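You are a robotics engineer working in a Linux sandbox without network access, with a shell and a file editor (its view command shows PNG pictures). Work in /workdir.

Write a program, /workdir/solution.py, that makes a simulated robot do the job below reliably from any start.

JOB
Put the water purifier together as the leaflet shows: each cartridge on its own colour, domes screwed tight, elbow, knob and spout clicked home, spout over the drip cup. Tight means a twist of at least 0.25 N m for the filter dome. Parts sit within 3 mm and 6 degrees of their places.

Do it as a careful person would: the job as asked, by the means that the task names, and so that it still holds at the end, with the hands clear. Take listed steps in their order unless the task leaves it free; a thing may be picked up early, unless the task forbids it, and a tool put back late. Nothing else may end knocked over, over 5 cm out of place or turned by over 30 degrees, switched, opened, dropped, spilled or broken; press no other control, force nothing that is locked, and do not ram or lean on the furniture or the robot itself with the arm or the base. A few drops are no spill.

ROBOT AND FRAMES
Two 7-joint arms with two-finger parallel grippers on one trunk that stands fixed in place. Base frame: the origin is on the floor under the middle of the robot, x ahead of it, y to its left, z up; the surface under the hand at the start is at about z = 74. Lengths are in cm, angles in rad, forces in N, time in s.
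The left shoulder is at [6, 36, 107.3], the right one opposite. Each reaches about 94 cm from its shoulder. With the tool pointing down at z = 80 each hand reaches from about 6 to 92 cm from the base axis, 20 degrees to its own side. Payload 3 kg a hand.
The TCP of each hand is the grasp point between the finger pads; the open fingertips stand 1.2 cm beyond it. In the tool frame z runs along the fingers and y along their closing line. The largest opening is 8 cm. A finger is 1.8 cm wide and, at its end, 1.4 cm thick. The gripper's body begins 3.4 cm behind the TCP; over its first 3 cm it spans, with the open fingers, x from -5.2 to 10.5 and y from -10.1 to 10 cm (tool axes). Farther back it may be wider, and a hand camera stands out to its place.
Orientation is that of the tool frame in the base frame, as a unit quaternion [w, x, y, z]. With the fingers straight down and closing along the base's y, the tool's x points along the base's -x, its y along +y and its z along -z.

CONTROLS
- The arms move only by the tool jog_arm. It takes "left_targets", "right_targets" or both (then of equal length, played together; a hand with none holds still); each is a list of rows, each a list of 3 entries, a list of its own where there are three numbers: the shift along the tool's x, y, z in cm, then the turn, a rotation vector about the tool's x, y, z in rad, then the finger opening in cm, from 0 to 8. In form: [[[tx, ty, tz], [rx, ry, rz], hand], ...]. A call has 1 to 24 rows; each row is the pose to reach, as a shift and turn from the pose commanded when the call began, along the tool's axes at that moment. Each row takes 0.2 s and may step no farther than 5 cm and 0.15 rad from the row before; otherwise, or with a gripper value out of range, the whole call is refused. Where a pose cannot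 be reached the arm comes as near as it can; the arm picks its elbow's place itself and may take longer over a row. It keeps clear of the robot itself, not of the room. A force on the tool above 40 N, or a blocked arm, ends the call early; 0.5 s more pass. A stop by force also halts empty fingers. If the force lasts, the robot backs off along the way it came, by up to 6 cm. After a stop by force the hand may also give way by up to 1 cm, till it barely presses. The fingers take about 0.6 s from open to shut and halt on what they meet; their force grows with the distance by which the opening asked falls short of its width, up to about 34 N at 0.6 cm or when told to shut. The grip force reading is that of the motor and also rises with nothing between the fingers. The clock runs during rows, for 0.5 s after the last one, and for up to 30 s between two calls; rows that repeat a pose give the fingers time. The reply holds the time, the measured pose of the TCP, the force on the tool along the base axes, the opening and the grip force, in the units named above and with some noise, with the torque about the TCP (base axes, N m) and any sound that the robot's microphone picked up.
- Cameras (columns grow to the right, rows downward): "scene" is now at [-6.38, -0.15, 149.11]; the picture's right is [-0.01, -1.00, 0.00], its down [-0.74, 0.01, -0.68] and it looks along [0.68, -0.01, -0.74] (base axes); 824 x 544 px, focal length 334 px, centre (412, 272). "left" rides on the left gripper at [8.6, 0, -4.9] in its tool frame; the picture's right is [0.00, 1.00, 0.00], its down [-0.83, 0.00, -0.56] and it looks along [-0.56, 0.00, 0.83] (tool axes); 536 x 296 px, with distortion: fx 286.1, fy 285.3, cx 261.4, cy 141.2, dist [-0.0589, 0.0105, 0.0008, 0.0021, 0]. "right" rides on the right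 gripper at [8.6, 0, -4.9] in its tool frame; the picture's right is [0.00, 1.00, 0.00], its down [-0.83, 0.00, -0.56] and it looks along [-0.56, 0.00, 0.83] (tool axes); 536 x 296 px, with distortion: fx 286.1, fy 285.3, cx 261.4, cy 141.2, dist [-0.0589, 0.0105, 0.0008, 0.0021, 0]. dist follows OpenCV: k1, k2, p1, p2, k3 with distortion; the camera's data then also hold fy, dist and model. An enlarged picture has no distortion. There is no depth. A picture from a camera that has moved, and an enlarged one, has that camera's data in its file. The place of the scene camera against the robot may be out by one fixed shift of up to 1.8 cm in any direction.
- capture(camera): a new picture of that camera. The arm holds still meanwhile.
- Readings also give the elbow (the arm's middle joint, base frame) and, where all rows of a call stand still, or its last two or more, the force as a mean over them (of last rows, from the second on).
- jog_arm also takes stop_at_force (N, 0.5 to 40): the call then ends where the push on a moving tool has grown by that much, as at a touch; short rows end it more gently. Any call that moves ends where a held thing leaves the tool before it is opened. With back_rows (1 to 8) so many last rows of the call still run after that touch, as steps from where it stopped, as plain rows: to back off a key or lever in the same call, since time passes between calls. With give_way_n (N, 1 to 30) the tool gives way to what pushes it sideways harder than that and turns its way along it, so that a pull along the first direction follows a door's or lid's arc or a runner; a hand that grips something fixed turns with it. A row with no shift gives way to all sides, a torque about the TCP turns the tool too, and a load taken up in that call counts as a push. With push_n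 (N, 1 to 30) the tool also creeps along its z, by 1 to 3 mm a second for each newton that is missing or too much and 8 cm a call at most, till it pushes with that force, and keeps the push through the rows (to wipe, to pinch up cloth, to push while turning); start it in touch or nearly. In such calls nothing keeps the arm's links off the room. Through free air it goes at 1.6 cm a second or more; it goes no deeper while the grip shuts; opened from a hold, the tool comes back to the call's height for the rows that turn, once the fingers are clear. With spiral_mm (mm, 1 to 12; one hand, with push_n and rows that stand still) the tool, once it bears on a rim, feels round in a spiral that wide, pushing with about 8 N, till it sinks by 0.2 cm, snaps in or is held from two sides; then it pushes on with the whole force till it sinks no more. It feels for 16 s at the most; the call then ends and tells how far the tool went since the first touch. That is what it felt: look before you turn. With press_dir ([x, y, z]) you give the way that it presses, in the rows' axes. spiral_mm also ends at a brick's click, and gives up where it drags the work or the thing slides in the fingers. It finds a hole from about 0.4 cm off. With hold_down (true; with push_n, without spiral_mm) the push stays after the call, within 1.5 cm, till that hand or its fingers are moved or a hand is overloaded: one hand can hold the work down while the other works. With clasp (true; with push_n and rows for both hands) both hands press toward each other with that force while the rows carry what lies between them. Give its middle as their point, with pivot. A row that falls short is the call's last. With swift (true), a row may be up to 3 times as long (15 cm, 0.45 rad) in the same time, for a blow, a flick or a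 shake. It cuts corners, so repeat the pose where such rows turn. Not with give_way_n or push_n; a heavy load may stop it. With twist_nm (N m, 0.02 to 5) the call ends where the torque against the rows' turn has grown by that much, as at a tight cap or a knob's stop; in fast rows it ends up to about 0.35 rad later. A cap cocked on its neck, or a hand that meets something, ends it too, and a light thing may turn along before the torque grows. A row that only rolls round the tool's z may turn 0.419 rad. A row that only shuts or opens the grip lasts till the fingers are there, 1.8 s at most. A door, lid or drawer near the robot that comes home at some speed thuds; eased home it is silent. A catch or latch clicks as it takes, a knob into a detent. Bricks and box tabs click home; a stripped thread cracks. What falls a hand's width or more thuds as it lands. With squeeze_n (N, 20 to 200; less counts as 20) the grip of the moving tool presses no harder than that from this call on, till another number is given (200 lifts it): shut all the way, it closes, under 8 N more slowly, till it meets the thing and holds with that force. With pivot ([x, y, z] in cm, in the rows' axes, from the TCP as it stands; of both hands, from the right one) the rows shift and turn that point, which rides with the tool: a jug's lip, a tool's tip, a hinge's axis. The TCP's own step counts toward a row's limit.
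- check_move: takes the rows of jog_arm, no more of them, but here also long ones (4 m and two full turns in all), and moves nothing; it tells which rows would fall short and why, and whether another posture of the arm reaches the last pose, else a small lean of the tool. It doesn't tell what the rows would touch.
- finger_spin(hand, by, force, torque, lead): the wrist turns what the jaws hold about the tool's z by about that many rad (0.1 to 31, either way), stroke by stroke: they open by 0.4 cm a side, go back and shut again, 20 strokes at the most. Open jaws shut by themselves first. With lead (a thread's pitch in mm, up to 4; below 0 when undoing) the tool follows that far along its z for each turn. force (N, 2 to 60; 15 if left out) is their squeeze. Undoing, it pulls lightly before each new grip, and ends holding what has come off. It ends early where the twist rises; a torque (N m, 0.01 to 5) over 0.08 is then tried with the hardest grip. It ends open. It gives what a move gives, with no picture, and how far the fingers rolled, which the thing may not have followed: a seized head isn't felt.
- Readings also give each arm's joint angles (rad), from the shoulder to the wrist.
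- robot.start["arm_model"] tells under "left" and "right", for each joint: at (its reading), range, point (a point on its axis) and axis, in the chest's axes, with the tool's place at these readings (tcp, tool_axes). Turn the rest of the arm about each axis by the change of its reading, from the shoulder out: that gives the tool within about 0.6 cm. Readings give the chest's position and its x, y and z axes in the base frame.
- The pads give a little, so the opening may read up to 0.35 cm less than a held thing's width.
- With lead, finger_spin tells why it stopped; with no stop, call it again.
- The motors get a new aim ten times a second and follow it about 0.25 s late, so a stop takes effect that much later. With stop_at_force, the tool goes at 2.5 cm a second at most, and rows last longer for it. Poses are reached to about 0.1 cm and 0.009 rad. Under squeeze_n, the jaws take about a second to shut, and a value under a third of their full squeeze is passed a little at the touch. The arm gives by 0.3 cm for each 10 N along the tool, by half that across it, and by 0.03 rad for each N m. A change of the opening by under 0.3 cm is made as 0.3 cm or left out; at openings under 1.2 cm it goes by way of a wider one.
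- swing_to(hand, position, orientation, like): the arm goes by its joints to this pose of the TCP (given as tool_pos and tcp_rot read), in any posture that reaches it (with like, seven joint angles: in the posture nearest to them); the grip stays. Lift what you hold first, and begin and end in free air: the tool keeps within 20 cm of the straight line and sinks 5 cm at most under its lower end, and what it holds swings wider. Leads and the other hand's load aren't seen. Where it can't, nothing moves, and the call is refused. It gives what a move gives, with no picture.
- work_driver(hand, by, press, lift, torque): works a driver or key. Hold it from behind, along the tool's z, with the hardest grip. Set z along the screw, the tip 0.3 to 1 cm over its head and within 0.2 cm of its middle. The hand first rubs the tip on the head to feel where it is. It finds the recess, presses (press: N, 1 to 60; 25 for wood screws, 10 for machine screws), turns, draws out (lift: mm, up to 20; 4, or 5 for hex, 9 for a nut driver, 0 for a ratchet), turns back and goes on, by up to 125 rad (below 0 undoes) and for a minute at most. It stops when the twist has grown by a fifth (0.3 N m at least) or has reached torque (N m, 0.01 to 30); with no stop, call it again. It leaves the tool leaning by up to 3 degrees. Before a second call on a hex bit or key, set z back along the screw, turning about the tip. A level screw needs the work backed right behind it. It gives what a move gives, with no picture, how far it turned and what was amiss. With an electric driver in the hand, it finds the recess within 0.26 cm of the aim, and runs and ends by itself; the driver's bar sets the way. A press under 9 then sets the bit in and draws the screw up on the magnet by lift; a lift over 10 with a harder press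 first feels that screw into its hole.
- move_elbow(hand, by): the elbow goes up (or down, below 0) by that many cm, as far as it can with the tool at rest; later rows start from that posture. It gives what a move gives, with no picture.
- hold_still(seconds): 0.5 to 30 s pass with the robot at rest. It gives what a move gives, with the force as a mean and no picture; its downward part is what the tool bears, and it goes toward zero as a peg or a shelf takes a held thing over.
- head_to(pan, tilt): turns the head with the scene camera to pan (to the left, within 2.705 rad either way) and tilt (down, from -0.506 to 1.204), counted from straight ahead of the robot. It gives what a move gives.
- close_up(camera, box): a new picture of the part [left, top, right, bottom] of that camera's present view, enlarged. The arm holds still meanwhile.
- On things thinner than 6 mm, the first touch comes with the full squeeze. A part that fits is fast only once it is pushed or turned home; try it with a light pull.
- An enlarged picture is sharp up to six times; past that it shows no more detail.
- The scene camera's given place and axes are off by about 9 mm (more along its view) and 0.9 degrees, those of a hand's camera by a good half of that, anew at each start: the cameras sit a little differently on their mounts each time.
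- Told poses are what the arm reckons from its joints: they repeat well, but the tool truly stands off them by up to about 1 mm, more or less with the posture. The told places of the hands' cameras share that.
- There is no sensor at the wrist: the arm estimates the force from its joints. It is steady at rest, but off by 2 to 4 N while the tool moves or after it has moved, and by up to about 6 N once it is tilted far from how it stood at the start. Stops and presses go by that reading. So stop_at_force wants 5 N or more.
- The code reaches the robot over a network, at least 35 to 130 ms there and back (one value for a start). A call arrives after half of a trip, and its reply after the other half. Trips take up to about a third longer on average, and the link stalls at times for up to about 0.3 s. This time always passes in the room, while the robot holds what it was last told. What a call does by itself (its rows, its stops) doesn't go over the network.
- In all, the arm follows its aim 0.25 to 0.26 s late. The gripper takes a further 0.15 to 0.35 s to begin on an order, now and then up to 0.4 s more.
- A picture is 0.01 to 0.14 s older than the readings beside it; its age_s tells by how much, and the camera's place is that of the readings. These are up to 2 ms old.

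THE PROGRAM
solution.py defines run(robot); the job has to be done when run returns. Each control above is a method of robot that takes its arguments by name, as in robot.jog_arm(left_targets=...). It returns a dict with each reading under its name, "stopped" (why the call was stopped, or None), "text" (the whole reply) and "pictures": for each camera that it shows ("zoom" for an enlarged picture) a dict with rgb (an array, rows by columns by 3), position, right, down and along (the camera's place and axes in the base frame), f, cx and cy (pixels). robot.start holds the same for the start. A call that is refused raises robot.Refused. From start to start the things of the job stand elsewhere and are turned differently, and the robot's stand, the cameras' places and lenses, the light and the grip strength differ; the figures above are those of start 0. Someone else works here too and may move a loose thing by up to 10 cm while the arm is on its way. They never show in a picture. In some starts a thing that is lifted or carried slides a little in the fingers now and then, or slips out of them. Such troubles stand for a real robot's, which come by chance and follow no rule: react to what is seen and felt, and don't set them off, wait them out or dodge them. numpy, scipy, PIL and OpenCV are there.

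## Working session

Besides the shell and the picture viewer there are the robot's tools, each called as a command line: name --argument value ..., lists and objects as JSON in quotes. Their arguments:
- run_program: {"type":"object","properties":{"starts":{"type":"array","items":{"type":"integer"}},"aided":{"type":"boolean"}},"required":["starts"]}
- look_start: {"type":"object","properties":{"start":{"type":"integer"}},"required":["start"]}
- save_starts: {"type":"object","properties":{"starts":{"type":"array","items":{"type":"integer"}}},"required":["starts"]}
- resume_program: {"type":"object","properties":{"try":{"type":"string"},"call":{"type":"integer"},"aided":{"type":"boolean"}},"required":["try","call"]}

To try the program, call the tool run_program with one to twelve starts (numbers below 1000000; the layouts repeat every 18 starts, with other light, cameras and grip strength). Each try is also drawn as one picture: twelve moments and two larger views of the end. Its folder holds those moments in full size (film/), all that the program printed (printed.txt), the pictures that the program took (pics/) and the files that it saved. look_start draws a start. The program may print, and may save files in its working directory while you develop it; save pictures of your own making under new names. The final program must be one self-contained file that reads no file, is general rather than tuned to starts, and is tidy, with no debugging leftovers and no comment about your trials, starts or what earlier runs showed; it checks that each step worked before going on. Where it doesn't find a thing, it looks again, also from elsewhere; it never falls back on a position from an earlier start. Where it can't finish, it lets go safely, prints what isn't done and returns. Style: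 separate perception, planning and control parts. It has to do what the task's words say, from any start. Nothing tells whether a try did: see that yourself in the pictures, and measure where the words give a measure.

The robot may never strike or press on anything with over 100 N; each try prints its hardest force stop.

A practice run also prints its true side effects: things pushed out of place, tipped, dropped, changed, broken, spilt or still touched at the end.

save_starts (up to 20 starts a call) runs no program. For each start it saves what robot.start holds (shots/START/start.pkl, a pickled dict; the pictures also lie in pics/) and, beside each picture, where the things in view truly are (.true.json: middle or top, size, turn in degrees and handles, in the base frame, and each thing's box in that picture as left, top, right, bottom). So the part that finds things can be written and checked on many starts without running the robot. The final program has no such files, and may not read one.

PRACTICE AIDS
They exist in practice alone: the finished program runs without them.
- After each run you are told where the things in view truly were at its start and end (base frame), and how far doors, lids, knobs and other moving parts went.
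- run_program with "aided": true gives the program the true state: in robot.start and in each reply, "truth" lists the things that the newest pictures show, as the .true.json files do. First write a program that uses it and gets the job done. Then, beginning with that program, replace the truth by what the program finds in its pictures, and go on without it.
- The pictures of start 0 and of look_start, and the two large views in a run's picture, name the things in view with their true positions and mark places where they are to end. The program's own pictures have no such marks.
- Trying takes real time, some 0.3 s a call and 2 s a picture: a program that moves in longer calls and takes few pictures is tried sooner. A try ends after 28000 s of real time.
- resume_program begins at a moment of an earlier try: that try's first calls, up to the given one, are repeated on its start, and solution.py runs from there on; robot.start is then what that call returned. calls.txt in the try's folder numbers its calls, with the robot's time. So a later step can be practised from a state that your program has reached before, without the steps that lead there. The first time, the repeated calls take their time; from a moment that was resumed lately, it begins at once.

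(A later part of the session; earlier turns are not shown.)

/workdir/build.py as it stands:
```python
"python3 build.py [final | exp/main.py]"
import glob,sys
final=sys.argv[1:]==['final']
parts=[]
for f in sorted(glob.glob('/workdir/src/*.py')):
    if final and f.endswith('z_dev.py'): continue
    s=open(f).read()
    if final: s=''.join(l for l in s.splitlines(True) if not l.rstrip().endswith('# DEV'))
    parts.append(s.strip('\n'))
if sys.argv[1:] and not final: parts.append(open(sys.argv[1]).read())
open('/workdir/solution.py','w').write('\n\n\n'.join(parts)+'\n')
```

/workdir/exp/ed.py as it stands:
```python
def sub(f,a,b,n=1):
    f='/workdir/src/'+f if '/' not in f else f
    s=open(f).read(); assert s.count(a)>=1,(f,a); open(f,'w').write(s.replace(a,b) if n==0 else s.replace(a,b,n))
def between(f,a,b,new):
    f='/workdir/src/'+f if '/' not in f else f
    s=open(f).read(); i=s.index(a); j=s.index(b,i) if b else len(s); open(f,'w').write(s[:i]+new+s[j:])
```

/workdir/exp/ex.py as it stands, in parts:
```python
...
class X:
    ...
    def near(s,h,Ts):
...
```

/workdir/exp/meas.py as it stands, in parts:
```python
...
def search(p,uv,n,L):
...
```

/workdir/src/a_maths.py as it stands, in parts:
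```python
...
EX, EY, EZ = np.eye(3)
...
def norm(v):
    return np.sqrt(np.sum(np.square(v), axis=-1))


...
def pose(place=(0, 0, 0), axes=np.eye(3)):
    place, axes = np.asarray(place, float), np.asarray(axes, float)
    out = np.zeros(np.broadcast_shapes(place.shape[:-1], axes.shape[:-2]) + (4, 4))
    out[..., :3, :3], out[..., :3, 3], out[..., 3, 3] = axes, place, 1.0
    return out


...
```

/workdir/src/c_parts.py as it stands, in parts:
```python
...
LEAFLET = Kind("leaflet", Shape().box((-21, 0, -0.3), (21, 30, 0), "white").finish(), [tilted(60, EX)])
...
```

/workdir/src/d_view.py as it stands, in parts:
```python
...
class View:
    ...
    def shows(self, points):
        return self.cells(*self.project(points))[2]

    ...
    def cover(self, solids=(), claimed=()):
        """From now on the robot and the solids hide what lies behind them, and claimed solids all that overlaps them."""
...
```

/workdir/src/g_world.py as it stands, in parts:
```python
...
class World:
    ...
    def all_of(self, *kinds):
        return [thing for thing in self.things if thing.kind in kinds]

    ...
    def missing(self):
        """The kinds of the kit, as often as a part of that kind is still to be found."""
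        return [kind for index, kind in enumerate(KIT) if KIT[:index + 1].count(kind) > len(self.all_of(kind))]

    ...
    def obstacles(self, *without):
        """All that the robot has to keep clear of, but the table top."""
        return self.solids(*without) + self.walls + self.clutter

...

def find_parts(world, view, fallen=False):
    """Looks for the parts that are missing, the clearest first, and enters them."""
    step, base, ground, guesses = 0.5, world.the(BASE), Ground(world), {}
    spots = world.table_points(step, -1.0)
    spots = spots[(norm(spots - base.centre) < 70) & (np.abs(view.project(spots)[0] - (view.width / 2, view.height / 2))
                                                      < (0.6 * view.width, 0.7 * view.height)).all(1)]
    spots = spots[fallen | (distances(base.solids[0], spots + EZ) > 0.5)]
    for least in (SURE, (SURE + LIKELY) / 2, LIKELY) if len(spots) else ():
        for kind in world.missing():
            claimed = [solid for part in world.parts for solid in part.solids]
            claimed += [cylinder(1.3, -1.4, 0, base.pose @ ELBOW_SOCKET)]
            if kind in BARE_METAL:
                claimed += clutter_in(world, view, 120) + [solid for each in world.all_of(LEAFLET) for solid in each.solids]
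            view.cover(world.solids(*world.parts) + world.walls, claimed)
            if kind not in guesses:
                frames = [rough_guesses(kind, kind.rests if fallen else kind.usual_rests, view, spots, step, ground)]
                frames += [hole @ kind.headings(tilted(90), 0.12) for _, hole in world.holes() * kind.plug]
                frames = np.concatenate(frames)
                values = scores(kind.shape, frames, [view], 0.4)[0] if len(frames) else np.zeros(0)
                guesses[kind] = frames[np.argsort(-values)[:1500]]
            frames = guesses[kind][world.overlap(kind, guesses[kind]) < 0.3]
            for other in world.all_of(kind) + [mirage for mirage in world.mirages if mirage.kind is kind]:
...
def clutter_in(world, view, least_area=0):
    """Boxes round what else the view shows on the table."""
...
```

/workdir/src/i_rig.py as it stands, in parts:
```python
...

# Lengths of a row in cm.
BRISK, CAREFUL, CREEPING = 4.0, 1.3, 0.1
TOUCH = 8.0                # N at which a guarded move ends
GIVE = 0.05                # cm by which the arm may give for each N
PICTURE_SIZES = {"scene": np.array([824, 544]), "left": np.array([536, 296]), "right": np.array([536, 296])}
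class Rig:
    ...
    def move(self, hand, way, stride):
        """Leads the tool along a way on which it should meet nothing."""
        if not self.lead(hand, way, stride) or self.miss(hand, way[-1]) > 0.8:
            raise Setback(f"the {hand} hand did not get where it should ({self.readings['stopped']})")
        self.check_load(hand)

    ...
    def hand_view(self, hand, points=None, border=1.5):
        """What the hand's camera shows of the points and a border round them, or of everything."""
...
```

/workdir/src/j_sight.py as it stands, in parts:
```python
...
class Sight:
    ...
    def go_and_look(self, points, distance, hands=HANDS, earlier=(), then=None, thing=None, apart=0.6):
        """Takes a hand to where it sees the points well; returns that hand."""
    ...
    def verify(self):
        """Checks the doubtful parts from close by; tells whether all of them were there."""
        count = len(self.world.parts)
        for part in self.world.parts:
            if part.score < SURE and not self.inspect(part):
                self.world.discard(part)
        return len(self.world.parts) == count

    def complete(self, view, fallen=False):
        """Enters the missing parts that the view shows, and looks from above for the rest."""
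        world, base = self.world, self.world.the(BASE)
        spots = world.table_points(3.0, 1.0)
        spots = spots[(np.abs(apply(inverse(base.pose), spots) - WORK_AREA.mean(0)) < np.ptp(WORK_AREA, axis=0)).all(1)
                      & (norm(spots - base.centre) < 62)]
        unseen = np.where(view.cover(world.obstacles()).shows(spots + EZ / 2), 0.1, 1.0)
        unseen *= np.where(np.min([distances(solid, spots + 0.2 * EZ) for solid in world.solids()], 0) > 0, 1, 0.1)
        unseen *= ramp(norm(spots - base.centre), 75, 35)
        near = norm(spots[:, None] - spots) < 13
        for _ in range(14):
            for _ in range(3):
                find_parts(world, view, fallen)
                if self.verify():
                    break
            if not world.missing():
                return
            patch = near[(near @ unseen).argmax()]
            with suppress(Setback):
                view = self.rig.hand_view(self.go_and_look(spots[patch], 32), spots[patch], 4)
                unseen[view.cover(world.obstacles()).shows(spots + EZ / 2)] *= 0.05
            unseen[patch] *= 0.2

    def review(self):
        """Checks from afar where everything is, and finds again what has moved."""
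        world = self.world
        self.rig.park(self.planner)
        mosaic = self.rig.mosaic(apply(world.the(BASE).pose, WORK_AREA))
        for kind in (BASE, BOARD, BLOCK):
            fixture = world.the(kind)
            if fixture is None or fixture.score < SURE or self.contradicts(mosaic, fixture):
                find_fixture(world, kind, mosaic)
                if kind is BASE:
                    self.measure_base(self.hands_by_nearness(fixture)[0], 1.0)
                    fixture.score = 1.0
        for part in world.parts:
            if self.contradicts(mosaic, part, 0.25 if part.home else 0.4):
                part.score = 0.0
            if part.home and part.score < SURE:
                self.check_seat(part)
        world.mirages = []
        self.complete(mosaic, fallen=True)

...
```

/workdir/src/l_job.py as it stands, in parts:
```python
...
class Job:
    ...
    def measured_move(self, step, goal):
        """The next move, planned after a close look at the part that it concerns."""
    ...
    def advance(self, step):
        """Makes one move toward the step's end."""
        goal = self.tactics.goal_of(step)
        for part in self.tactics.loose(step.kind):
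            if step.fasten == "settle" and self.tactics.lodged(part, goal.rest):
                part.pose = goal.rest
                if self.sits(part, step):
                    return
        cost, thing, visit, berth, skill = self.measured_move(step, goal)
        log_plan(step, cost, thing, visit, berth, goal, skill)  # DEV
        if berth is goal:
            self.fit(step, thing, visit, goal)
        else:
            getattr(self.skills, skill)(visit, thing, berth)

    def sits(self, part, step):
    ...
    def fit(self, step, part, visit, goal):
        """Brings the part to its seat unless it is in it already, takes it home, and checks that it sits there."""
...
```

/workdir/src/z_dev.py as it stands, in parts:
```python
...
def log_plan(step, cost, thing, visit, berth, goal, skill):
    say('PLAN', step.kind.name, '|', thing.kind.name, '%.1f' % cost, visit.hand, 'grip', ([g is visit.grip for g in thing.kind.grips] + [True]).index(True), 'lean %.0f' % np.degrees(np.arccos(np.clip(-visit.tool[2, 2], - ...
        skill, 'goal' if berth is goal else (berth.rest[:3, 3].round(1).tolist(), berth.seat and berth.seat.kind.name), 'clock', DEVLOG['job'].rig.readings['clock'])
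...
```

View /workdir/pics/a.png

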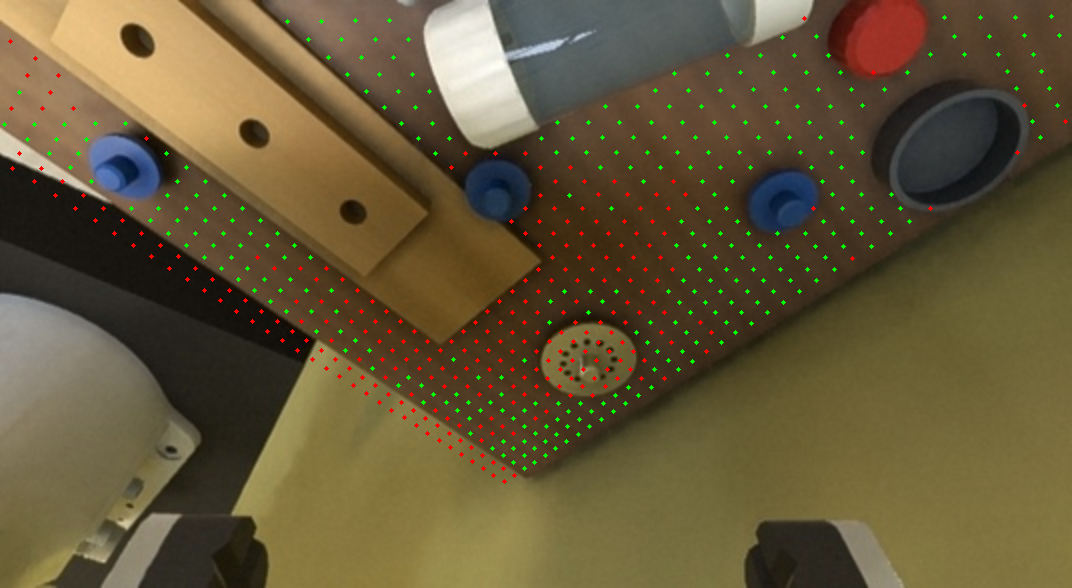

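```bash
cd /workdir && ./exp/t <<'EOF'
from ed import *
sub('g_world.py','''def find_parts(world, view, fallen=False):
    """Looks for the parts that are missing, the clearest first, and enters them."""''','''def find_parts(world, view, fallen=False, amid_clutter=False):
    """Looks for the parts that are missing, the clearest first, and enters them."""''')
sub('g_world.py','''                claimed += clutter_in(world, view, 120) + [solid for each in world.all_of(LEAFLET) for solid in each.solids]
''','''                claimed += [solid for leaflet in world.all_of(LEAFLET) for solid in leaflet.solids]
                claimed += [] if amid_clutter else clutter_in(world, view, 120)
''')
sub('j_sight.py','''    def complete(self, view, fallen=False):''','''    def search(self, view, fallen, amid_clutter=False):
        """Enters and checks the missing parts that the view shows; tells whether the kit is whole then."""
        for _ in range(3):
            find_parts(self.world, view, fallen, amid_clutter)
            if self.verify():
                break
        return not self.world.missing()

    def complete(self, view, fallen=False):''')
between('j_sight.py','''        near = norm(spots[:, None] - spots) < 13''','''    def review(self)''','''        near, views = norm(spots[:, None] - spots) < 13, [view]
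        for _ in range(14):
            if self.search(views[-1], fallen):
                return
            patch = near[(near @ unseen).argmax()]
            with suppress(Setback):
                views.append(self.rig.hand_view(self.go_and_look(spots[patch], 32), spots[patch], 4))
                unseen[views[-1].cover(world.obstacles()).shows(spots + EZ / 2)] *= 0.05
            unseen[patch] *= 0.2
        for view in reversed(views):
            if self.search(view, fallen, amid_clutter=True):
                return

''')
EOF
cat exp/mcall.sh; cat exp/mc.py; python3 build.py; (bash exp/mcall.sh "[0]" > /tmp/mc0.txt 2>&1; tail -40 /tmp/mc0.txt | cut -c1-220)
```

```text
export OMP_NUM_THREADS=1 OPENBLAS_NUM_THREADS=1; cd /workdir/exp
python3 mc.py "range(0,18,2)" "$1" > /tmp/a.txt 2>&1 &
python3 mc.py "range(1,18,2)" "$1" > /tmp/b.txt 2>&1; wait; cat /tmp/a.txt /tmp/b.txt
"Monte-Carlo of the tactics: mc.py layouts seeds ; seed 0 = no troubles"
from p1 import *
def free(W,t,T,g=0.2):
    h=apply(T,t.kind.shape.hull); return gaps(h,0.,W.obstacles(t)).min()>g and W.inset(h).min()>0.5 and not (abs((l:=apply(inverse(W.the(LEAFLET).pose),h))[:,0]).min()<22 and l[:,2].min()<0) and all(gaps(o.hull,0.,carried(T,t.kind.shape.solids)).min()>g for o in W.parts if o is not t)
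def mc(n,seed,given=None):
    W=world_of(n); W.paint={0:'white',1:'black',2:'orange'}; S=State(); P=Planner(W,S); TT=Tactics(W,P); out=[]; t0=time.time(); N=0; worst=0
    rng=np.random.default_rng(seed*100+n)
    if n==1: W.things+=[Thing(GRID,pose((20.2,-61.3,74))),Thing(STOPPER,pose((21,-44,74))@STOPPER.rests[0])]
    for i,k in enumerate(W.missing()): W.things.append(Thing(k,W.the(BASE).pose@pose((-12-8*i,-25.5,0))@k.rests[0]))
    W.clutter=[b for b in W.clutter if min(distances(b,t.centre) for t in W.parts)>1]
    if seed:
        for t in W.parts: t.pose=nudged(t.pose,np.r_[rng.normal(size=2)*.12,0,0,0,rng.normal()*.015],t.centre)
        W.walls[0]=W.walls[0]._replace(frame=W.walls[0].frame@pose((0,rng.normal()*.2,0)))
    ev={rng.integers(0,17):'move',rng.integers(0,17):'move',rng.integers(0,17):'drop'} if seed else {}
    if given: W,P,TT=given; S=P.state; ev={}; first=TT.open_steps()[0]
    for si,step in enumerate(TT.steps):
        if given and step is not first: continue
        s=step.kind.name[-5:]+':'; plain=True
        if si in ev:
            t=TT.loose(step.kind)[0] if rng.random()<.7 or ev[si]=='drop' else TT.loose()[rng.integers(len(TT.loose()))]
            for _ in range(200):
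                if ev[si]=='move': a=rng.random()*6.3; T=pose(rng.uniform(4,10)*np.array([np.cos(a),np.sin(a),0]))@t.pose; T=raised(T,74-apply(T,t.kind.shape.hull)[:,2].min())
                else: c=t.centre+rng.random()*(W.the(BASE).centre-t.centre)+rng.normal(size=3)*7; T=pose((*c[:2],74))@spin(rng.random()*6.3)@t.kind.rests[rng.integers(len(t.kind.rests))]
                if free(W,t,T) and not (ev[si]=='move' and t.kind.plug and abs(t.pose[2,2])>.9): t.pose=T; s+='(%s %s)'%(ev[si],t.kind.name[-5:]); break
        for k in range(20):
            goal=TT.goal_of(step); t1=time.time(); m=TT.next_move(step,goal); worst=max(worst,time.time()-t1)
            if m is None or k==19:
                t=TT.loose(step.kind)[0]; plain=False
                if not given: pickle.dump(dict(things=[(x.kind.name,x.pose) for x in W.things],homes=[x.home and [y is x.home for y in TT.steps].index(True) for x in W.things],table=W.table,bounds=W.table_bounds,walls=[tuple(x) for x in W.walls],clutter=[tuple(x) for x in W.clutter]),open(f'/workdir/runs/mc/{n}_{seed}_{si}.pkl','wb'))
                s+='%s#%d(picks %d ends %d at %s tilt %d)'%('LOOP' if m else 'FAIL',si,len(P.picks(t)),len(P.visits(t,goal.release[None],[g for g in t.kind.grips if g.final])[0]),t.centre.round(),180-lean(t.pose)); break
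            t,pick,b=m.thing,m.visit,m.berth; N+=1; S.q[pick.hand]=pick.posture; S.busy_hand=pick.hand
            if t.kind is not step.kind: s+='[%s]'%t.kind.name[-5:]; plain=False
            if m.skill=='roll_out': s+='~%d'%lean(pick.tool); t.pose=blend(t.pose,b.rest,[rng.uniform(.35,.7)])[0]; plain=False; P.failed.append(pick.tool); continue
            if m.skill=='drag': s+='DRAG%d/%.0f'%(lean(pick.tool),norm(b.rest[:3,3]-t.pose[:3,3])); t.pose=b.rest; plain=False; continue
            if t.kind is BASE: s+='HAUL%.1f'%norm(b.rest[:3,3]-t.pose[:3,3]); W.move(t,b.rest); continue
            s+='%s%d%s'%(pick.hand[0],lean(pick.tool),'' if b is goal else 'H' if b.seat else 'T')
            if b is goal: break
            t.pose=b.rest
        t.pose=goal.rest; t.home=step
        if not plain or k>2 or given: out.append(s)
    print(n,seed,'%.0fs max%.0f %dm'%(time.time()-t0,worst,N),' '.join(out),flush=True)
if __name__=='__main__':
    os.makedirs('/workdir/runs/mc',exist_ok=True)
    if sys.argv[1]=='again':
        for f in sorted(glob.glob('/workdir/runs/mc/*.pkl'))[int(sys.argv[2])::2]: print(f[17:],end=' '); mc(0,0,end('mc',f.split('/')[-1]))
        sys.exit()
    for seed in eval(sys.argv[2]):
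        for n in eval(sys.argv[1]): mc(n,seed)
0 0 36s max6 25m opper:[ dome]r0Tr2 knob:[ grid]r12TDRAG61/4r25
2 0 61s max7 25m knob:DRAG15/1r5
4 0 50s max10 28m  dome:[p cup]r11T~34r30Tr45Tr0
6 0 28s max5 21m 
8 0 43s max7 27m  ring:[opper]l0T[ base]HAUL3.0[ dome]l19T[ dome]l44T[p cup]r25Tl0
10 0 69s max12 26m 
12 0 54s max10 26m opper:[ dome]r0Tr19 knob:[p cup]r0Tr26
14 0 81s max10 27m 
16 0 58s max10 26m elbow:DRAG0/3l1Tl52Hl0
1 0 42s max6 27m 
3 0 53s max10 25m  ring:[elbow]l5Tl0
5 0 45s max7 24m 
7 0 62s max11 25m  ring:[elbow]r4Tr0
9 0 53s max10 25m  ring:[elbow]r26Tr0 opper:[ dome]r30TDRAG15/8r2
11 0 26s max4 22m 
13 0 42s max8 25m 
15 0 28s max5 25m  dome:~34~55r30Tr30Tr0 elbow:[spout]l34Hl0Tl52Hl0
17 0 62s max9 28m 
```

```bash
cd /workdir && cat build.py && python3 build.py final && python3 - <<'EOF'
import ast,re,collections
s=open('/workdir/solution.py').read(); t=ast.parse(s)
words=collections.Counter(re.findall(r'[A-Za-z_]\w*',re.sub(r'""".*?"""|#.*?\n','',s,flags=re.S)))
names=set()
for n in ast.walk(t):
    if isinstance(n,(ast.FunctionDef,ast.ClassDef)): names.add(n.name)
    if isinstance(n,ast.Name) and isinstance(n.ctx,ast.Store): names.add(n.id)
    if isinstance(n,ast.Attribute) and isinstance(n.ctx,ast.Store): names.add(n.attr)
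    if isinstance(n,ast.alias): names.add(n.asname or n.name)
print('once',[n for n in names if words[n]<2])
for f in ast.walk(t):
    if isinstance(f,ast.FunctionDef):
        st={n.id for n in ast.walk(f) if isinstance(n,ast.Name) and isinstance(n.ctx,ast.Store)}|{a.arg for a in f.args.args}
        ld={n.id for n in ast.walk(f) if isinstance(n,ast.Name) and isinstance(n.ctx,ast.Load)}
        if st-ld-{'_','self'}: print(f.name,st-ld-{'_','self'})
L=s.split('\n'); print(len(L),'lines; >120:',sum(len(l)>120 for l in L),'max',max(map(len,L)))
print([l for l in L if re.search(r'\b(say|log_\w+|DEV\w*|snapshot|pickle|truth)\b',l)])
EOF
cat src/a_maths.py src/c_parts.py
```

```text
"python3 build.py [final | exp/main.py]"
import glob,sys
final=sys.argv[1:]==['final']
parts=[]
for f in sorted(glob.glob('/workdir/src/*.py')):
    if final and f.endswith('z_dev.py'): continue
    s=open(f).read()
    if final: s=''.join(l for l in s.splitlines(True) if not l.rstrip().endswith('# DEV'))
    parts.append(s.strip('\n'))
if sys.argv[1:] and not final: parts.append(open(sys.argv[1]).read())
open('/workdir/solution.py','w').write('\n\n\n'.join(parts)+'\n')
once ['RING_PLACES', 'BRISK']
advance {'cost'}
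3005 lines; >120: 54 max 140
[]
import copy
import functools
import itertools
from collections import Counter, namedtuple
from contextlib import suppress

import cv2
import numpy as np
from scipy.spatial.transform import Rotation

# ======================================================================================
# Geometry helpers (lengths in cm, angles in rad, poses as 4 x 4 matrices)
# ======================================================================================

EX, EY, EZ = np.eye(3)
TABLE_Z = 74.0
HANDS = ("left", "right")


def norm(v):
    return np.sqrt(np.sum(np.square(v), axis=-1))


def unit(v):
    v = np.asarray(v, float)
    return v / np.maximum(norm(v), 1e-12)[..., None]


def turn(vectors):
    """Rotation matrices of rotation vectors."""
    vectors = np.array(vectors, float)
    return Rotation.from_rotvec(vectors.reshape(-1, 3)).as_matrix().reshape(vectors.shape + (3,))


def turn_vector(matrices):
    """Rotation vectors of rotation matrices."""
    matrices = np.array(matrices, float)
    return Rotation.from_matrix(matrices.reshape(-1, 3, 3)).as_rotvec().reshape(matrices.shape[:-1])


def pose(place=(0, 0, 0), axes=np.eye(3)):
    place, axes = np.asarray(place, float), np.asarray(axes, float)
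    out = np.zeros(np.broadcast_shapes(place.shape[:-1], axes.shape[:-2]) + (4, 4))
    out[..., :3, :3], out[..., :3, 3], out[..., 3, 3] = axes, place, 1.0
    return out


def spin(angle, axis=EZ):
    """Poses that only turn about an axis through the origin."""
    return pose(axes=turn(np.multiply.outer(angle, axis)))


def inverse(frame):
    back = np.swapaxes(frame[..., :3, :3], -1, -2)
    return pose(-(back @ frame[..., :3, 3:])[..., 0], back)


def apply(frame, points):
    """Points (n x 3) carried by one pose or by a stack of poses."""
    points = np.asarray(points, float)
    moved = points @ np.swapaxes(frame[..., :3, :3], -1, -2)
    return moved + (frame[..., :3, 3] if points.ndim == 1 else frame[..., None, :3, 3])


def frame_along(axis, origin=(0, 0, 0)):
    """A pose whose z runs along the axis."""
    z = unit(axis)
    x = unit(np.cross(EY if abs(z[1]) < 0.9 else EZ, z))
    return pose(origin, np.column_stack([x, np.cross(z, x), z]))


def nudged(frame, step, centre=None):
    """Poses after a shift (first three numbers) and a turn about the centre (last three)."""
    step, centre = np.asarray(step, float), frame[..., :3, 3] if centre is None else centre
    rotation = turn(step[..., 3:])
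    return pose(centre + step[..., :3] - (rotation @ centre[..., None])[..., 0], rotation) @ frame


def blend(start, end, shares):
    """Poses on the straight way between two poses."""
    shares = np.asarray(shares, float)[:, None]
    twist = turn_vector(end[:3, :3] @ start[:3, :3].T)
    return pose(start[:3, 3] + shares * (end[:3, 3] - start[:3, 3]), turn(shares * twist) @ start[:3, :3])


def unspun(frame, like):
    """The pose turned about its own z so that it comes nearest to the other."""
    twist = inverse(like) @ frame
    return frame @ spin(-np.arctan2(twist[1, 0] - twist[0, 1], twist[0, 0] + twist[1, 1]))


def angle_between(a, b):
    return np.arccos(np.clip(np.sum(unit(a) * unit(b), axis=-1), -1, 1))


def ramp(value, zero, one):
    """0 at the one bound, 1 at the other, straight in between."""
    return np.clip((value - zero) / (one - zero), 0, 1)
# ======================================================================================
# The kit: what its parts look like, how they come to rest and how they can be gripped
# ======================================================================================

# Places on the purifier's base, from the middle of its footprint: x to the right, y to the back.
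DECK = 2.8
NECKS = [pose((x, 4.5, 4.6)) for x in (-10, 0, 10)]
ELBOW_SOCKET, SPOUT_SOCKET = pose((-11.5, -5.3, 4.2)), pose((11.5, -5.3, 4.2))
KNOB_STEM, CUP_RIM = pose((-4.5, -5.3, 3.2)), pose((4.0, -5.3, DECK))
PAINT_RADII = (3.1, 3.7)
RING_PLACES = [pose((x, 0, 1.5)) for x in (-7.5, 0, 7.5)]
BOARD_HOLES = [pose((x, 0, 1.75)) for x in (14.8, 20.0, 25.2)]
BLOCK_HOLES = [pose((0, y, 2.17)) for y in (-3.35, 3.35)]
RING_RADIUS, RING_WALL = 2.55, 0.52
CARTRIDGE_HEIGHT, DOME_HEIGHT, CUP_HEIGHT, GRID_STEP = 8.5, 12.4, 1.8, 0.6
DOME_SINK = 1.3                           # how far a dome goes down its neck
THREAD, LEAD = 0.92, 0.3 / (2 * np.pi)    # how much of that it is screwed, and how much for each radian


def base_shape():
    shape = Shape(blur=0.15).box((-14.85, -9.35, 0), (14.85, 9.35, DECK), "deck", sharp=False)
    solids = [cuboid((-15, -9.5, 0), (15, 9.5, DECK - 0.2))]
    for neck in NECKS:
        for radius in PAINT_RADII:
            shape.circle(radius, -1.78, neck)
        shape.lathe([(2.27, -1.8), (2.27, -0.2), (2.1, 0), (0, 0)], None, neck, soft=(0, 1))
        shape.lathe([(0.55, 0), (0.55, 1.2), (0.3, 1.6), (0, 1.6)], None, neck, soft=(0, 1))
        solids += [cylinder(2.27, -1.8, 0, neck), cylinder(0.55, 0, 1.6, neck)]
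    for socket in (ELBOW_SOCKET, SPOUT_SOCKET):
        shape.lathe([(1.2, -1.4), (1.2, 0), (0.85, 0), (0.62, -0.3), (0.62, -1.4)], None, socket, soft=(3, 4))
        solids.append(cylinder(1.2, -1.4, 0, socket))
    shape.lathe([(1.3, -0.4), (1.3, 0), (0.4, 0), (0.4, 0.9), (0.25, 1.1), (0, 1.1)], None, KNOB_STEM, soft=(2, 3))
    shape.lathe([(3.2, 0), (3.2, 0.5), (3.0, 0.5), (2.8, 0)], None, CUP_RIM, soft=(0, 3))
    return shape.finish(*solids, cylinder(1.3, -0.4, 0, KNOB_STEM), cylinder(0.4, 0, 1.1, KNOB_STEM),
                        cylinder(3.2, 0, 0.5, CUP_RIM))


def holed(shape, holes):
    for hole in holes:
        shape.circle(0.65, 0, hole)
    return shape.finish()


def board_shape():
    shape = Shape().box((-11.2, -4, 0), (33.8, 4, 0.6), "wood").box((12.3, -2.5, 0), (27.6, 2.5, 1.75), "wood")
    for y in (-1.1, 1.1):
        shape.box((-10.7, y - 0.35, 0), (10.7, y + 0.35, 1.5))
    return holed(shape, BOARD_HOLES)


def ring_shape():
    angles = np.linspace(0, 2 * np.pi, 9)
    profile = [(RING_RADIUS + RING_WALL / 2 * np.cos(a), RING_WALL / 2 * (1 + np.sin(a))) for a in angles]
    shape = Shape(ROUND).lathe(profile, soft=(1, 2, 3, 5, 6, 7, 8))
    around = np.linspace(0, 2 * np.pi, SKIN_COUNT, endpoint=False)
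    shape.add_skin(RING_RADIUS * np.column_stack([np.cos(around), np.sin(around), 0 * around]) + 0.5 * EZ, "black")
    return shape.finish(cylinder(RING_RADIUS + RING_WALL / 2, 0, RING_WALL))


def cartridge_shape(end_colour, side_colour):
    top = CARTRIDGE_HEIGHT
    shape = Shape(ROUND).lathe([(1.85, 0), (1.85, top - 0.1)], side_colour, soft=(1,))
    shape.lathe([(1.85, top - 0.1), (1.77, top), (0.78, top)], end_colour, soft=(0,))
    shape.lathe([(1.85, 0), (0.78, 0)], end_colour, soft=(0,))
    shape.lathe([(0.78, top), (0.62, top - 0.25), (0.62, 0.25), (0.78, 0)], soft=(0, 1, 2, 3))
    return shape.finish(cylinder(1.85, 0, top))


def stopper_shape():
    profile = [(0, -1), (0.4, -1), (0.56, -0.8), (0.56, 0), (1.5, 0), (1.5, 0.4), (0.65, 0.4), (0.65, 1.5),
               (0.52, 1.65), (0, 1.65)]
    return Shape(ROUND).lathe(profile, "blue", soft=(2,)).finish(
        cylinder(0.45, -1, 0), cylinder(1.5, 0, 0.4), cylinder(0.62, 0.4, 1.62))


def dome_shape():
    shape = Shape(ROUND).lathe([(2.3, 1.8), (2.3, 0), (2.79, 0), (2.79, 1.8), (2.3, 1.8)], "white", soft=(4,))
    shape.lathe([(2.5, 1.8), (2.5, 9.86)], "glass", soft=(0, 1), opaque=False)
    shape.lathe([(0, 9.86), (2.71, 9.86), (2.71, 12.0), (2.41, DOME_HEIGHT), (0, DOME_HEIGHT)], "white", soft=(2,))
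    return shape.finish(cylinder(2.77, 0, DOME_HEIGHT))


def knob_shape():
    shape = Shape(ROUND).lathe([(0.42, 1.2), (0.42, 0), (1.46, 0), (1.46, 1.75), (1.17, 1.95), (0, 1.95)], "red",
                              soft=(0, 3))
    return shape.finish(cylinder(1.46, 0, 1.95))


def elbow_shape():
    outlet = frame_along(EX, (0, 0, 2.2))
    shape = Shape().lathe([(0, -1.2), (0.45, -1.2), (0.59, -0.9), (0.59, 0), (1.05, 0), (1.05, 3.03), (0.8, 3.3),
                           (0, 3.3)], "blue", soft=(2,))
    shape.lathe([(0.8, 0.7), (0.8, 2.4), (0.67, 2.4)], "blue", outlet, soft=(0, 2))
    shape.lathe([(0.67, 2.4), (0.67, 2.8), (0, 2.8)], "white", outlet, soft=(0,))
    return shape.finish(cylinder(0.55, -1.2, 0), cylinder(1.05, 0, 3.3), cylinder(0.78, 0, 2.8, outlet))


def cup_shape():
    profile = [(0, 0), (2.7, 0), (2.7, CUP_HEIGHT), (2.4, CUP_HEIGHT), (2.4, 0.4), (0, 0.4)]
    return Shape(ROUND).lathe(profile, "slate").finish(cylinder(2.7, 0, CUP_HEIGHT))


def grid_shape():
    profile = [(0, 0), (2.3, 0), (2.3, GRID_STEP), (2.7, GRID_STEP), (2.7, 0.9), (0.6, 0.9), (0.6, 2.0), (0.48, 2.15),
               (0, 2.15)]
    shape = Shape(12).lathe(profile, "metal", soft=(1, 2, 5, 6))
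    for frame, z in itertools.product(spin(np.arange(12) * np.pi / 6), (0, 0.9)):
        shape.circle(0.22, z, frame @ pose((1.47, 0, 0)))
    return shape.finish(cylinder(2.3, 0, GRID_STEP), cylinder(2.7, GRID_STEP, 0.9), cylinder(0.6, 0.9, 2.15))


def spout_shape():
    shape = Shape(blur=0.3).lathe([(0, -1.2), (0.4, -1.2), (0.55, -0.9), (0.55, 0), (2.1, 0), (2.1, 0.32), (1.15, 0.32),
                           (1.15, 2.23), (0.9, 2.43), (0, 2.43)], "metal", soft=(2, 3, 6, 7))
    rise = [(1.95 * (1 - np.cos(a)), 0, 8.55 + 1.95 * np.sin(a)) for a in np.radians([0, 30, 60, 90])]
    fall = [(6.26 + 1.24 * np.sin(a), 0, 9.26 + 1.24 * np.cos(a)) for a in np.radians([0, 45, 90])]
    line = np.array([(0, 0, 2.43), *rise, *fall, (7.5, 0, 8.15)])
    solids = [cylinder(0.5, -1.2, 0), cylinder(2.1, 0, 0.32), cylinder(1.15, 0.32, 2.43)]
    for index, (start, end) in enumerate(zip(line, line[1:])):
        frame, length = frame_along(end - start, start), norm(end - start)
        shape.lathe([(0.45, 0), (0.45, length)], "metal", frame, soft=(0,) if index == len(line) - 2 else (0, 1))
        solids.append(cylinder(0.45, 0, length, frame))
    return shape.finish(*solids)


# A grip: the tool's pose on the part, the width held, the opening to come and go with, how far the hand
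# backs off along its fingers before it rises, how much it is disliked, and whether it may put the part home.
Grip = namedtuple("Grip", "frame width opening back cost final")
SHUT = Grip(np.eye(4), 0.0, 0.0, 0.0, 0.0, False)
DOWN = pose(axes=np.diag([-1.0, 1.0, -1.0]))


def grip(height, lean, width, room, final=False, cost=0.0, out=0.0, side=0.0, bearing=0, back=0.0):
    """A grip across the part's axis. The hand leans from that axis by so many degrees, below 0 with its camera under."""
    frame = spin(np.radians(bearing)) @ pose((out * np.sign(lean), side, height)) @ spin(np.radians(lean), EY) @ DOWN
    return Grip(frame, width, min(width + room, 8.0), back, cost, final)


def top_grips(heights, width, room, most=25):
    """Grips from above; heights gives the TCP's height for each lean."""
    return [grip(height, sign * lean, width, room, lean <= most, back=1.5 * (lean > 15))
            for lean, height in heights.items() for sign in ((1, -1) if lean else (1,))]


def side_grips(height, leans, width, room, **rest):
    return [grip(height, sign * lean, width, room, **rest) for lean in leans for sign in (1, -1)]


def shallow_grips(widths):
    """Grips with the very fingertips on a lying cylinder, for a hand that has to tip away from a wall."""
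    return [each for height, width in widths.items()
            for each in side_grips(height, (70, 90, 110), width, 1.1, out=0.75, back=3.0, cost=2.5)]


def lying_grips(rest, point, across, width, height):
    """Grips from above, only for moving a part that lies so: across a point of it, with the TCP that high over it."""
    side = unit((rest[:3, :3] @ across) * (1, 1, 0))
    place = inverse(rest) @ pose(apply(rest, np.array(point, float)), np.column_stack([np.cross(side, EZ), side, EZ]))
    grips = [grip(height + 0.008 * abs(lean), lean, width, 1.3, cost=1.5, bearing=bearing)
             for bearing in (0, 180) for lean in (0, -22, 25, 45)]
    return [each._replace(frame=place @ each.frame) for each in grips]


def rim_grips(tilts, height, width):
    """Grips for turning a low round part that lies so tilted: with the pads' lowest corners, across it at that height."""
    grips = []
    for tilt, bearing, lean in itertools.product(tilts, (0, 180), (-26, 0, 30, 55)):
        frame = pose(height * EZ) @ tilted(-tilt) @ tilted(bearing, EZ) @ tilted(lean) @ DOWN @ pose((0.45 * np.sign(lean), 0, -0.7))
        grips += [Grip(frame, width, width + 1.4, 0.0, 1.5, False)] * (tilt < 180 or not bearing)
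    return grips


def tilted(degrees, axis=EY):
    return spin(np.radians(degrees), axis)


class Kind:
    """A kind of part: its shape, the ways it lies on a flat top, and its grips."""

    def __init__(self, name, shape, rests=(np.eye(4),), grips=(), squeeze=20, usual=1, flops=(), plug=False,
                 reversible=False, slack=0.0):
        self.name, self.shape, self.grips, self.squeeze = name, shape, list(grips), squeeze
        self.slack = slack                                                # how far the fingers may graze its support
        self.plug = plug                                                  # it can stand in a hole
        self.rests = [self.grounded(rest) for rest in rests]
        self.usual_rests = self.rests[:usual]                             # the others come about only by a fall
        self.flops = [(self.grounded(tilted(tilt)), self.rests[index])    # let go so tilted, it tips into that rest
                      for tilt, index in dict(flops).items()]
        self.symmetries = spin(np.arange(24 if shape.fold > 1 else 1) * np.pi / 12)
        if reversible:
            self.symmetries = np.vstack([self.symmetries, pose(2 * shape.centre) @ tilted(180) @ self.symmetries])

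    def grounded(self, rest):
        """The pose moved so that the part's middle is over the origin and its lowest point at height 0."""
        return pose((*-apply(rest, self.shape.centre)[:2], -apply(rest, self.shape.hull)[:, 2].min())) @ rest

    def headings(self, rest, step):
        """The turns about the vertical that make a rest pose look different."""
        fold = self.shape.fold if abs(rest[2, 2]) > 0.999 else 1
        return spin(np.arange(0, 2 * np.pi / fold - 1e-6, step))


def cartridge_kind(colour, side_colour):
    grips = top_grips({0: 7.3, 20: 7.3}, 3.7, 2.0) + side_grips(6.6, (45, 60, 90), 3.7, 2.0, cost=0.3)
    grips += shallow_grips({7.4: 3.7})
    return Kind(f"{colour} cartridge", cartridge_shape(colour, side_colour), [tilted(0), tilted(90)], grips,
                reversible=True)


def elbow_grips():
    grips = []
    for (bearing, side), shy in itertools.product(((90, -0.875), (-90, 0.875)), (0, 0.3)):
        place = dict(width=3.85, room=1.4, bearing=bearing, side=side)
        grips += [grip(2.6, 0, final=True, **place)] * (not shy)
        grips += [grip(2.3, lean, out=0.7 + shy, final=lean in (-38, -45), cost=0.5 + 3 * shy, **place)
                  for lean in (65, 45, -38, -45, -55)]
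        grips += [grip(2.2, lean, out=0.6 + shy, cost=3 * shy, **place) for lean in (90, -90, 115, -70)]
    for lying in ELBOW_RESTS:
        grips += lying_grips(lying, (2.15, 0, 2.2), EZ, 1.6, 0.35) + lying_grips(lying, (0, 0, 0.35), EX, 2.1, 0.35)
        grips += lying_grips(lying, (0, 0, 1.05), EZ, 4.5, 0.35)
    return grips


def spout_grips():
    grips = []
    for bearing in (0, 180):
        grips.append(Grip(pose((0.3, 0, 9.3)) @ tilted(bearing, EZ) @ DOWN, 0.9, 3.0, 0.0, 0.0, True))
        grips += [grip(4.6, lean, 0.9, 2.2, out=0.3, bearing=bearing + 90, back=4.0)
                  for lean in (-45, -55, -65, 70, 100, -100, 125)]
    for lying in SPOUT_RESTS:
        grips += lying_grips(lying, (3.4, 0, 10.5), EZ, 0.9, 0.9) + lying_grips(lying, (0, 0, 7.2), EX, 0.9, 0.5)
        grips += lying_grips(lying, (0, 0, 1.45), EX, 2.3, 0.1)
    return grips


def neck_grips():
    grips = [grip(0.1, lean, 4.5, 2.0, bearing=bearing) for bearing in range(0, 360, 30) for lean in (0, -20, 20)]
    return [each._replace(frame=neck @ each.frame) for neck in NECKS for each in grips]


ELBOW_RESTS = [tilted(90 * side, EX) @ tilted(-5 * side, EZ) for side in (1, -1)]
SPOUT_RESTS = [tilted(99, EX), tilted(-99, EX)]
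BASE = Kind("purifier base", base_shape(), squeeze=200, grips=neck_grips())
BOARD = Kind("board", board_shape())
BLOCK = Kind("block", holed(Shape().box((-4, -5.5, 0), (4, 5.5, 2.17), "wood"), BLOCK_HOLES))
LEAFLET = Kind("leaflet", Shape().box((-21, 0, -0.3), (21, 30, 0), "white").finish(), [tilted(60, EX)])
RING = Kind("sealing ring", ring_shape(), squeeze=200, slack=0.6,
            grips=[grip(1.5 if lean else 1.27, lean, 0.45, 0.85, not lean, 3.0 * bool(lean), -0.2, side)
                   for side in (RING_RADIUS, -RING_RADIUS) for lean in (0, -22, 22)])
CARTRIDGES = {colour: cartridge_kind(colour, side)
              for colour, side in (("white", "felt"), ("black", "black"), ("orange", "orange"))}
STOPPER = Kind("stopper", stopper_shape(), [tilted(0), tilted(43), tilted(127), tilted(180)],
               top_grips({0: 1.75, 20: 1.98, 40: 2.0}, 1.3, 1.5, most=40)
               + side_grips(0.2, (82, 97, 112, 135), 3.0, 1.6, out=0.35, cost=0.5) + rim_grips((127, 180), 0.2, 3.0),
               squeeze=200, usual=3, flops={62: 1, 72: 1, 140: 2})
DOME = Kind("filter dome", dome_shape(), [tilted(0), tilted(90.3), tilted(180)],
            top_grips({0: 11.1, 20: 11.1}, 5.4, 2.0, most=0) + side_grips(10.9, (35, 45, 60), 5.4, 2.0)
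            + side_grips(6.0, (65, 90, 115, 130), 5.0, 2.2, cost=0.5) + side_grips(1.2, (135,), 5.6, 2.0, cost=0.5)
            + side_grips(10.9, (75, 90, 115), 5.4, 1.6, cost=1.5) + side_grips(1.0, (65, 90, 115), 5.6, 1.6, cost=1.5)
            + side_grips(3.5, (90,), 5.0, 1.6, cost=1.0) + side_grips(8.3, (90,), 5.0, 1.6, cost=1.0)
            + shallow_grips({0.9: 5.6, 3.0: 5.0, 8.7: 5.0, 11.2: 5.4}),
            squeeze=200, usual=2)
KNOB = Kind("knob", knob_shape(), [tilted(0), tilted(90), tilted(180)],
            top_grips({0: 1.45, 12: 1.6, 25: 1.7, 45: 1.7}, 2.9, 1.6) + rim_grips((90, 180), 0.75, 2.9)
            + lying_grips(tilted(90), (0, 0, 0.98), EZ, 1.95, 0.5), squeeze=200, flops={20: 0, 35: 0, 110: 1})
ELBOW = Kind("hose elbow", elbow_shape(), ELBOW_RESTS, elbow_grips(), squeeze=200, usual=2, plug=True)
CUP = Kind("drip cup", cup_shape(), [tilted(0), tilted(90), tilted(180)],
           top_grips({0: 1.95, 12: 2.1, 25: 2.2, 45: 1.7}, 5.4, 1.6) + rim_grips((90, 180), 0.65, 5.4),
           flops={25: 0, 45: 0, 95: 1})
GRID = Kind("drip grid", grid_shape(), [tilted(0), tilted(151)],
            top_grips({0: 2.45, 12: 2.62, 25: 2.7, 45: 2.55}, 1.2, 1.8) + rim_grips((151,), 0.75, 5.4),
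            squeeze=200, flops={62: 0, 74: 0})
SPOUT = Kind("spout", spout_shape(), SPOUT_RESTS, spout_grips(), squeeze=200, usual=2, plug=True)
BARE_METAL = (GRID, SPOUT)                # they have no colour of their own to be told by
KIT = [*CARTRIDGES.values(), *[DOME] * 3, *[RING] * 3, ELBOW, *[STOPPER] * 3, KNOB, CUP, GRID, SPOUT]
```

```bash
cd /workdir && ./exp/t <<'EOF'
from ed import *
sub('c_parts.py',"RING_PLACES = [pose((x, 0, 1.5)) for x in (-7.5, 0, 7.5)]\n","")
sub('i_rig.py',"# Lengths of a row in cm.\nBRISK, CAREFUL, CREEPING = 4.0, 1.3, 0.1\nTOUCH = 8.0                # N at which a guarded move ends\nGIVE = 0.05                # cm","CAREFUL, CREEPING = 1.3, 0.1      # lengths of a row in cm\nTOUCH = 8.0                       # N at which a guarded move ends\nGIVE = 0.05                       # cm")
sub('l_job.py',"""        cost, thing, visit, berth, skill = self.measured_move(step, goal)
        log_plan(step, cost, thing, visit, berth, goal, skill)  # DEV
        if berth is goal:
            self.fit(step, thing, visit, goal)
        else:
            getattr(self.skills, skill)(visit, thing, berth)
""","""        move = self.measured_move(step, goal)
        log_plan(step, *move[:4], goal, move.skill)  # DEV
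        if move.berth is goal:
            self.fit(step, move.thing, move.visit, goal)
        else:
            getattr(self.skills, move.skill)(move.visit, move.thing, move.berth)
""")
sub('a_maths.py',"import copy\n",'''"""Puts the water purifier together in the order of its leaflet.

Perception finds the parts by matching their shapes to the pictures, and keeps a model of the table.
Planning chooses from that model the next move, its grip and a clear way for the arm.
Control makes the move and checks its result; after a setback the robot looks round and plans afresh.
"""

import copy
''')
EOF
python3 build.py && python3 -c "import solution"
```

```text
(no output)
```

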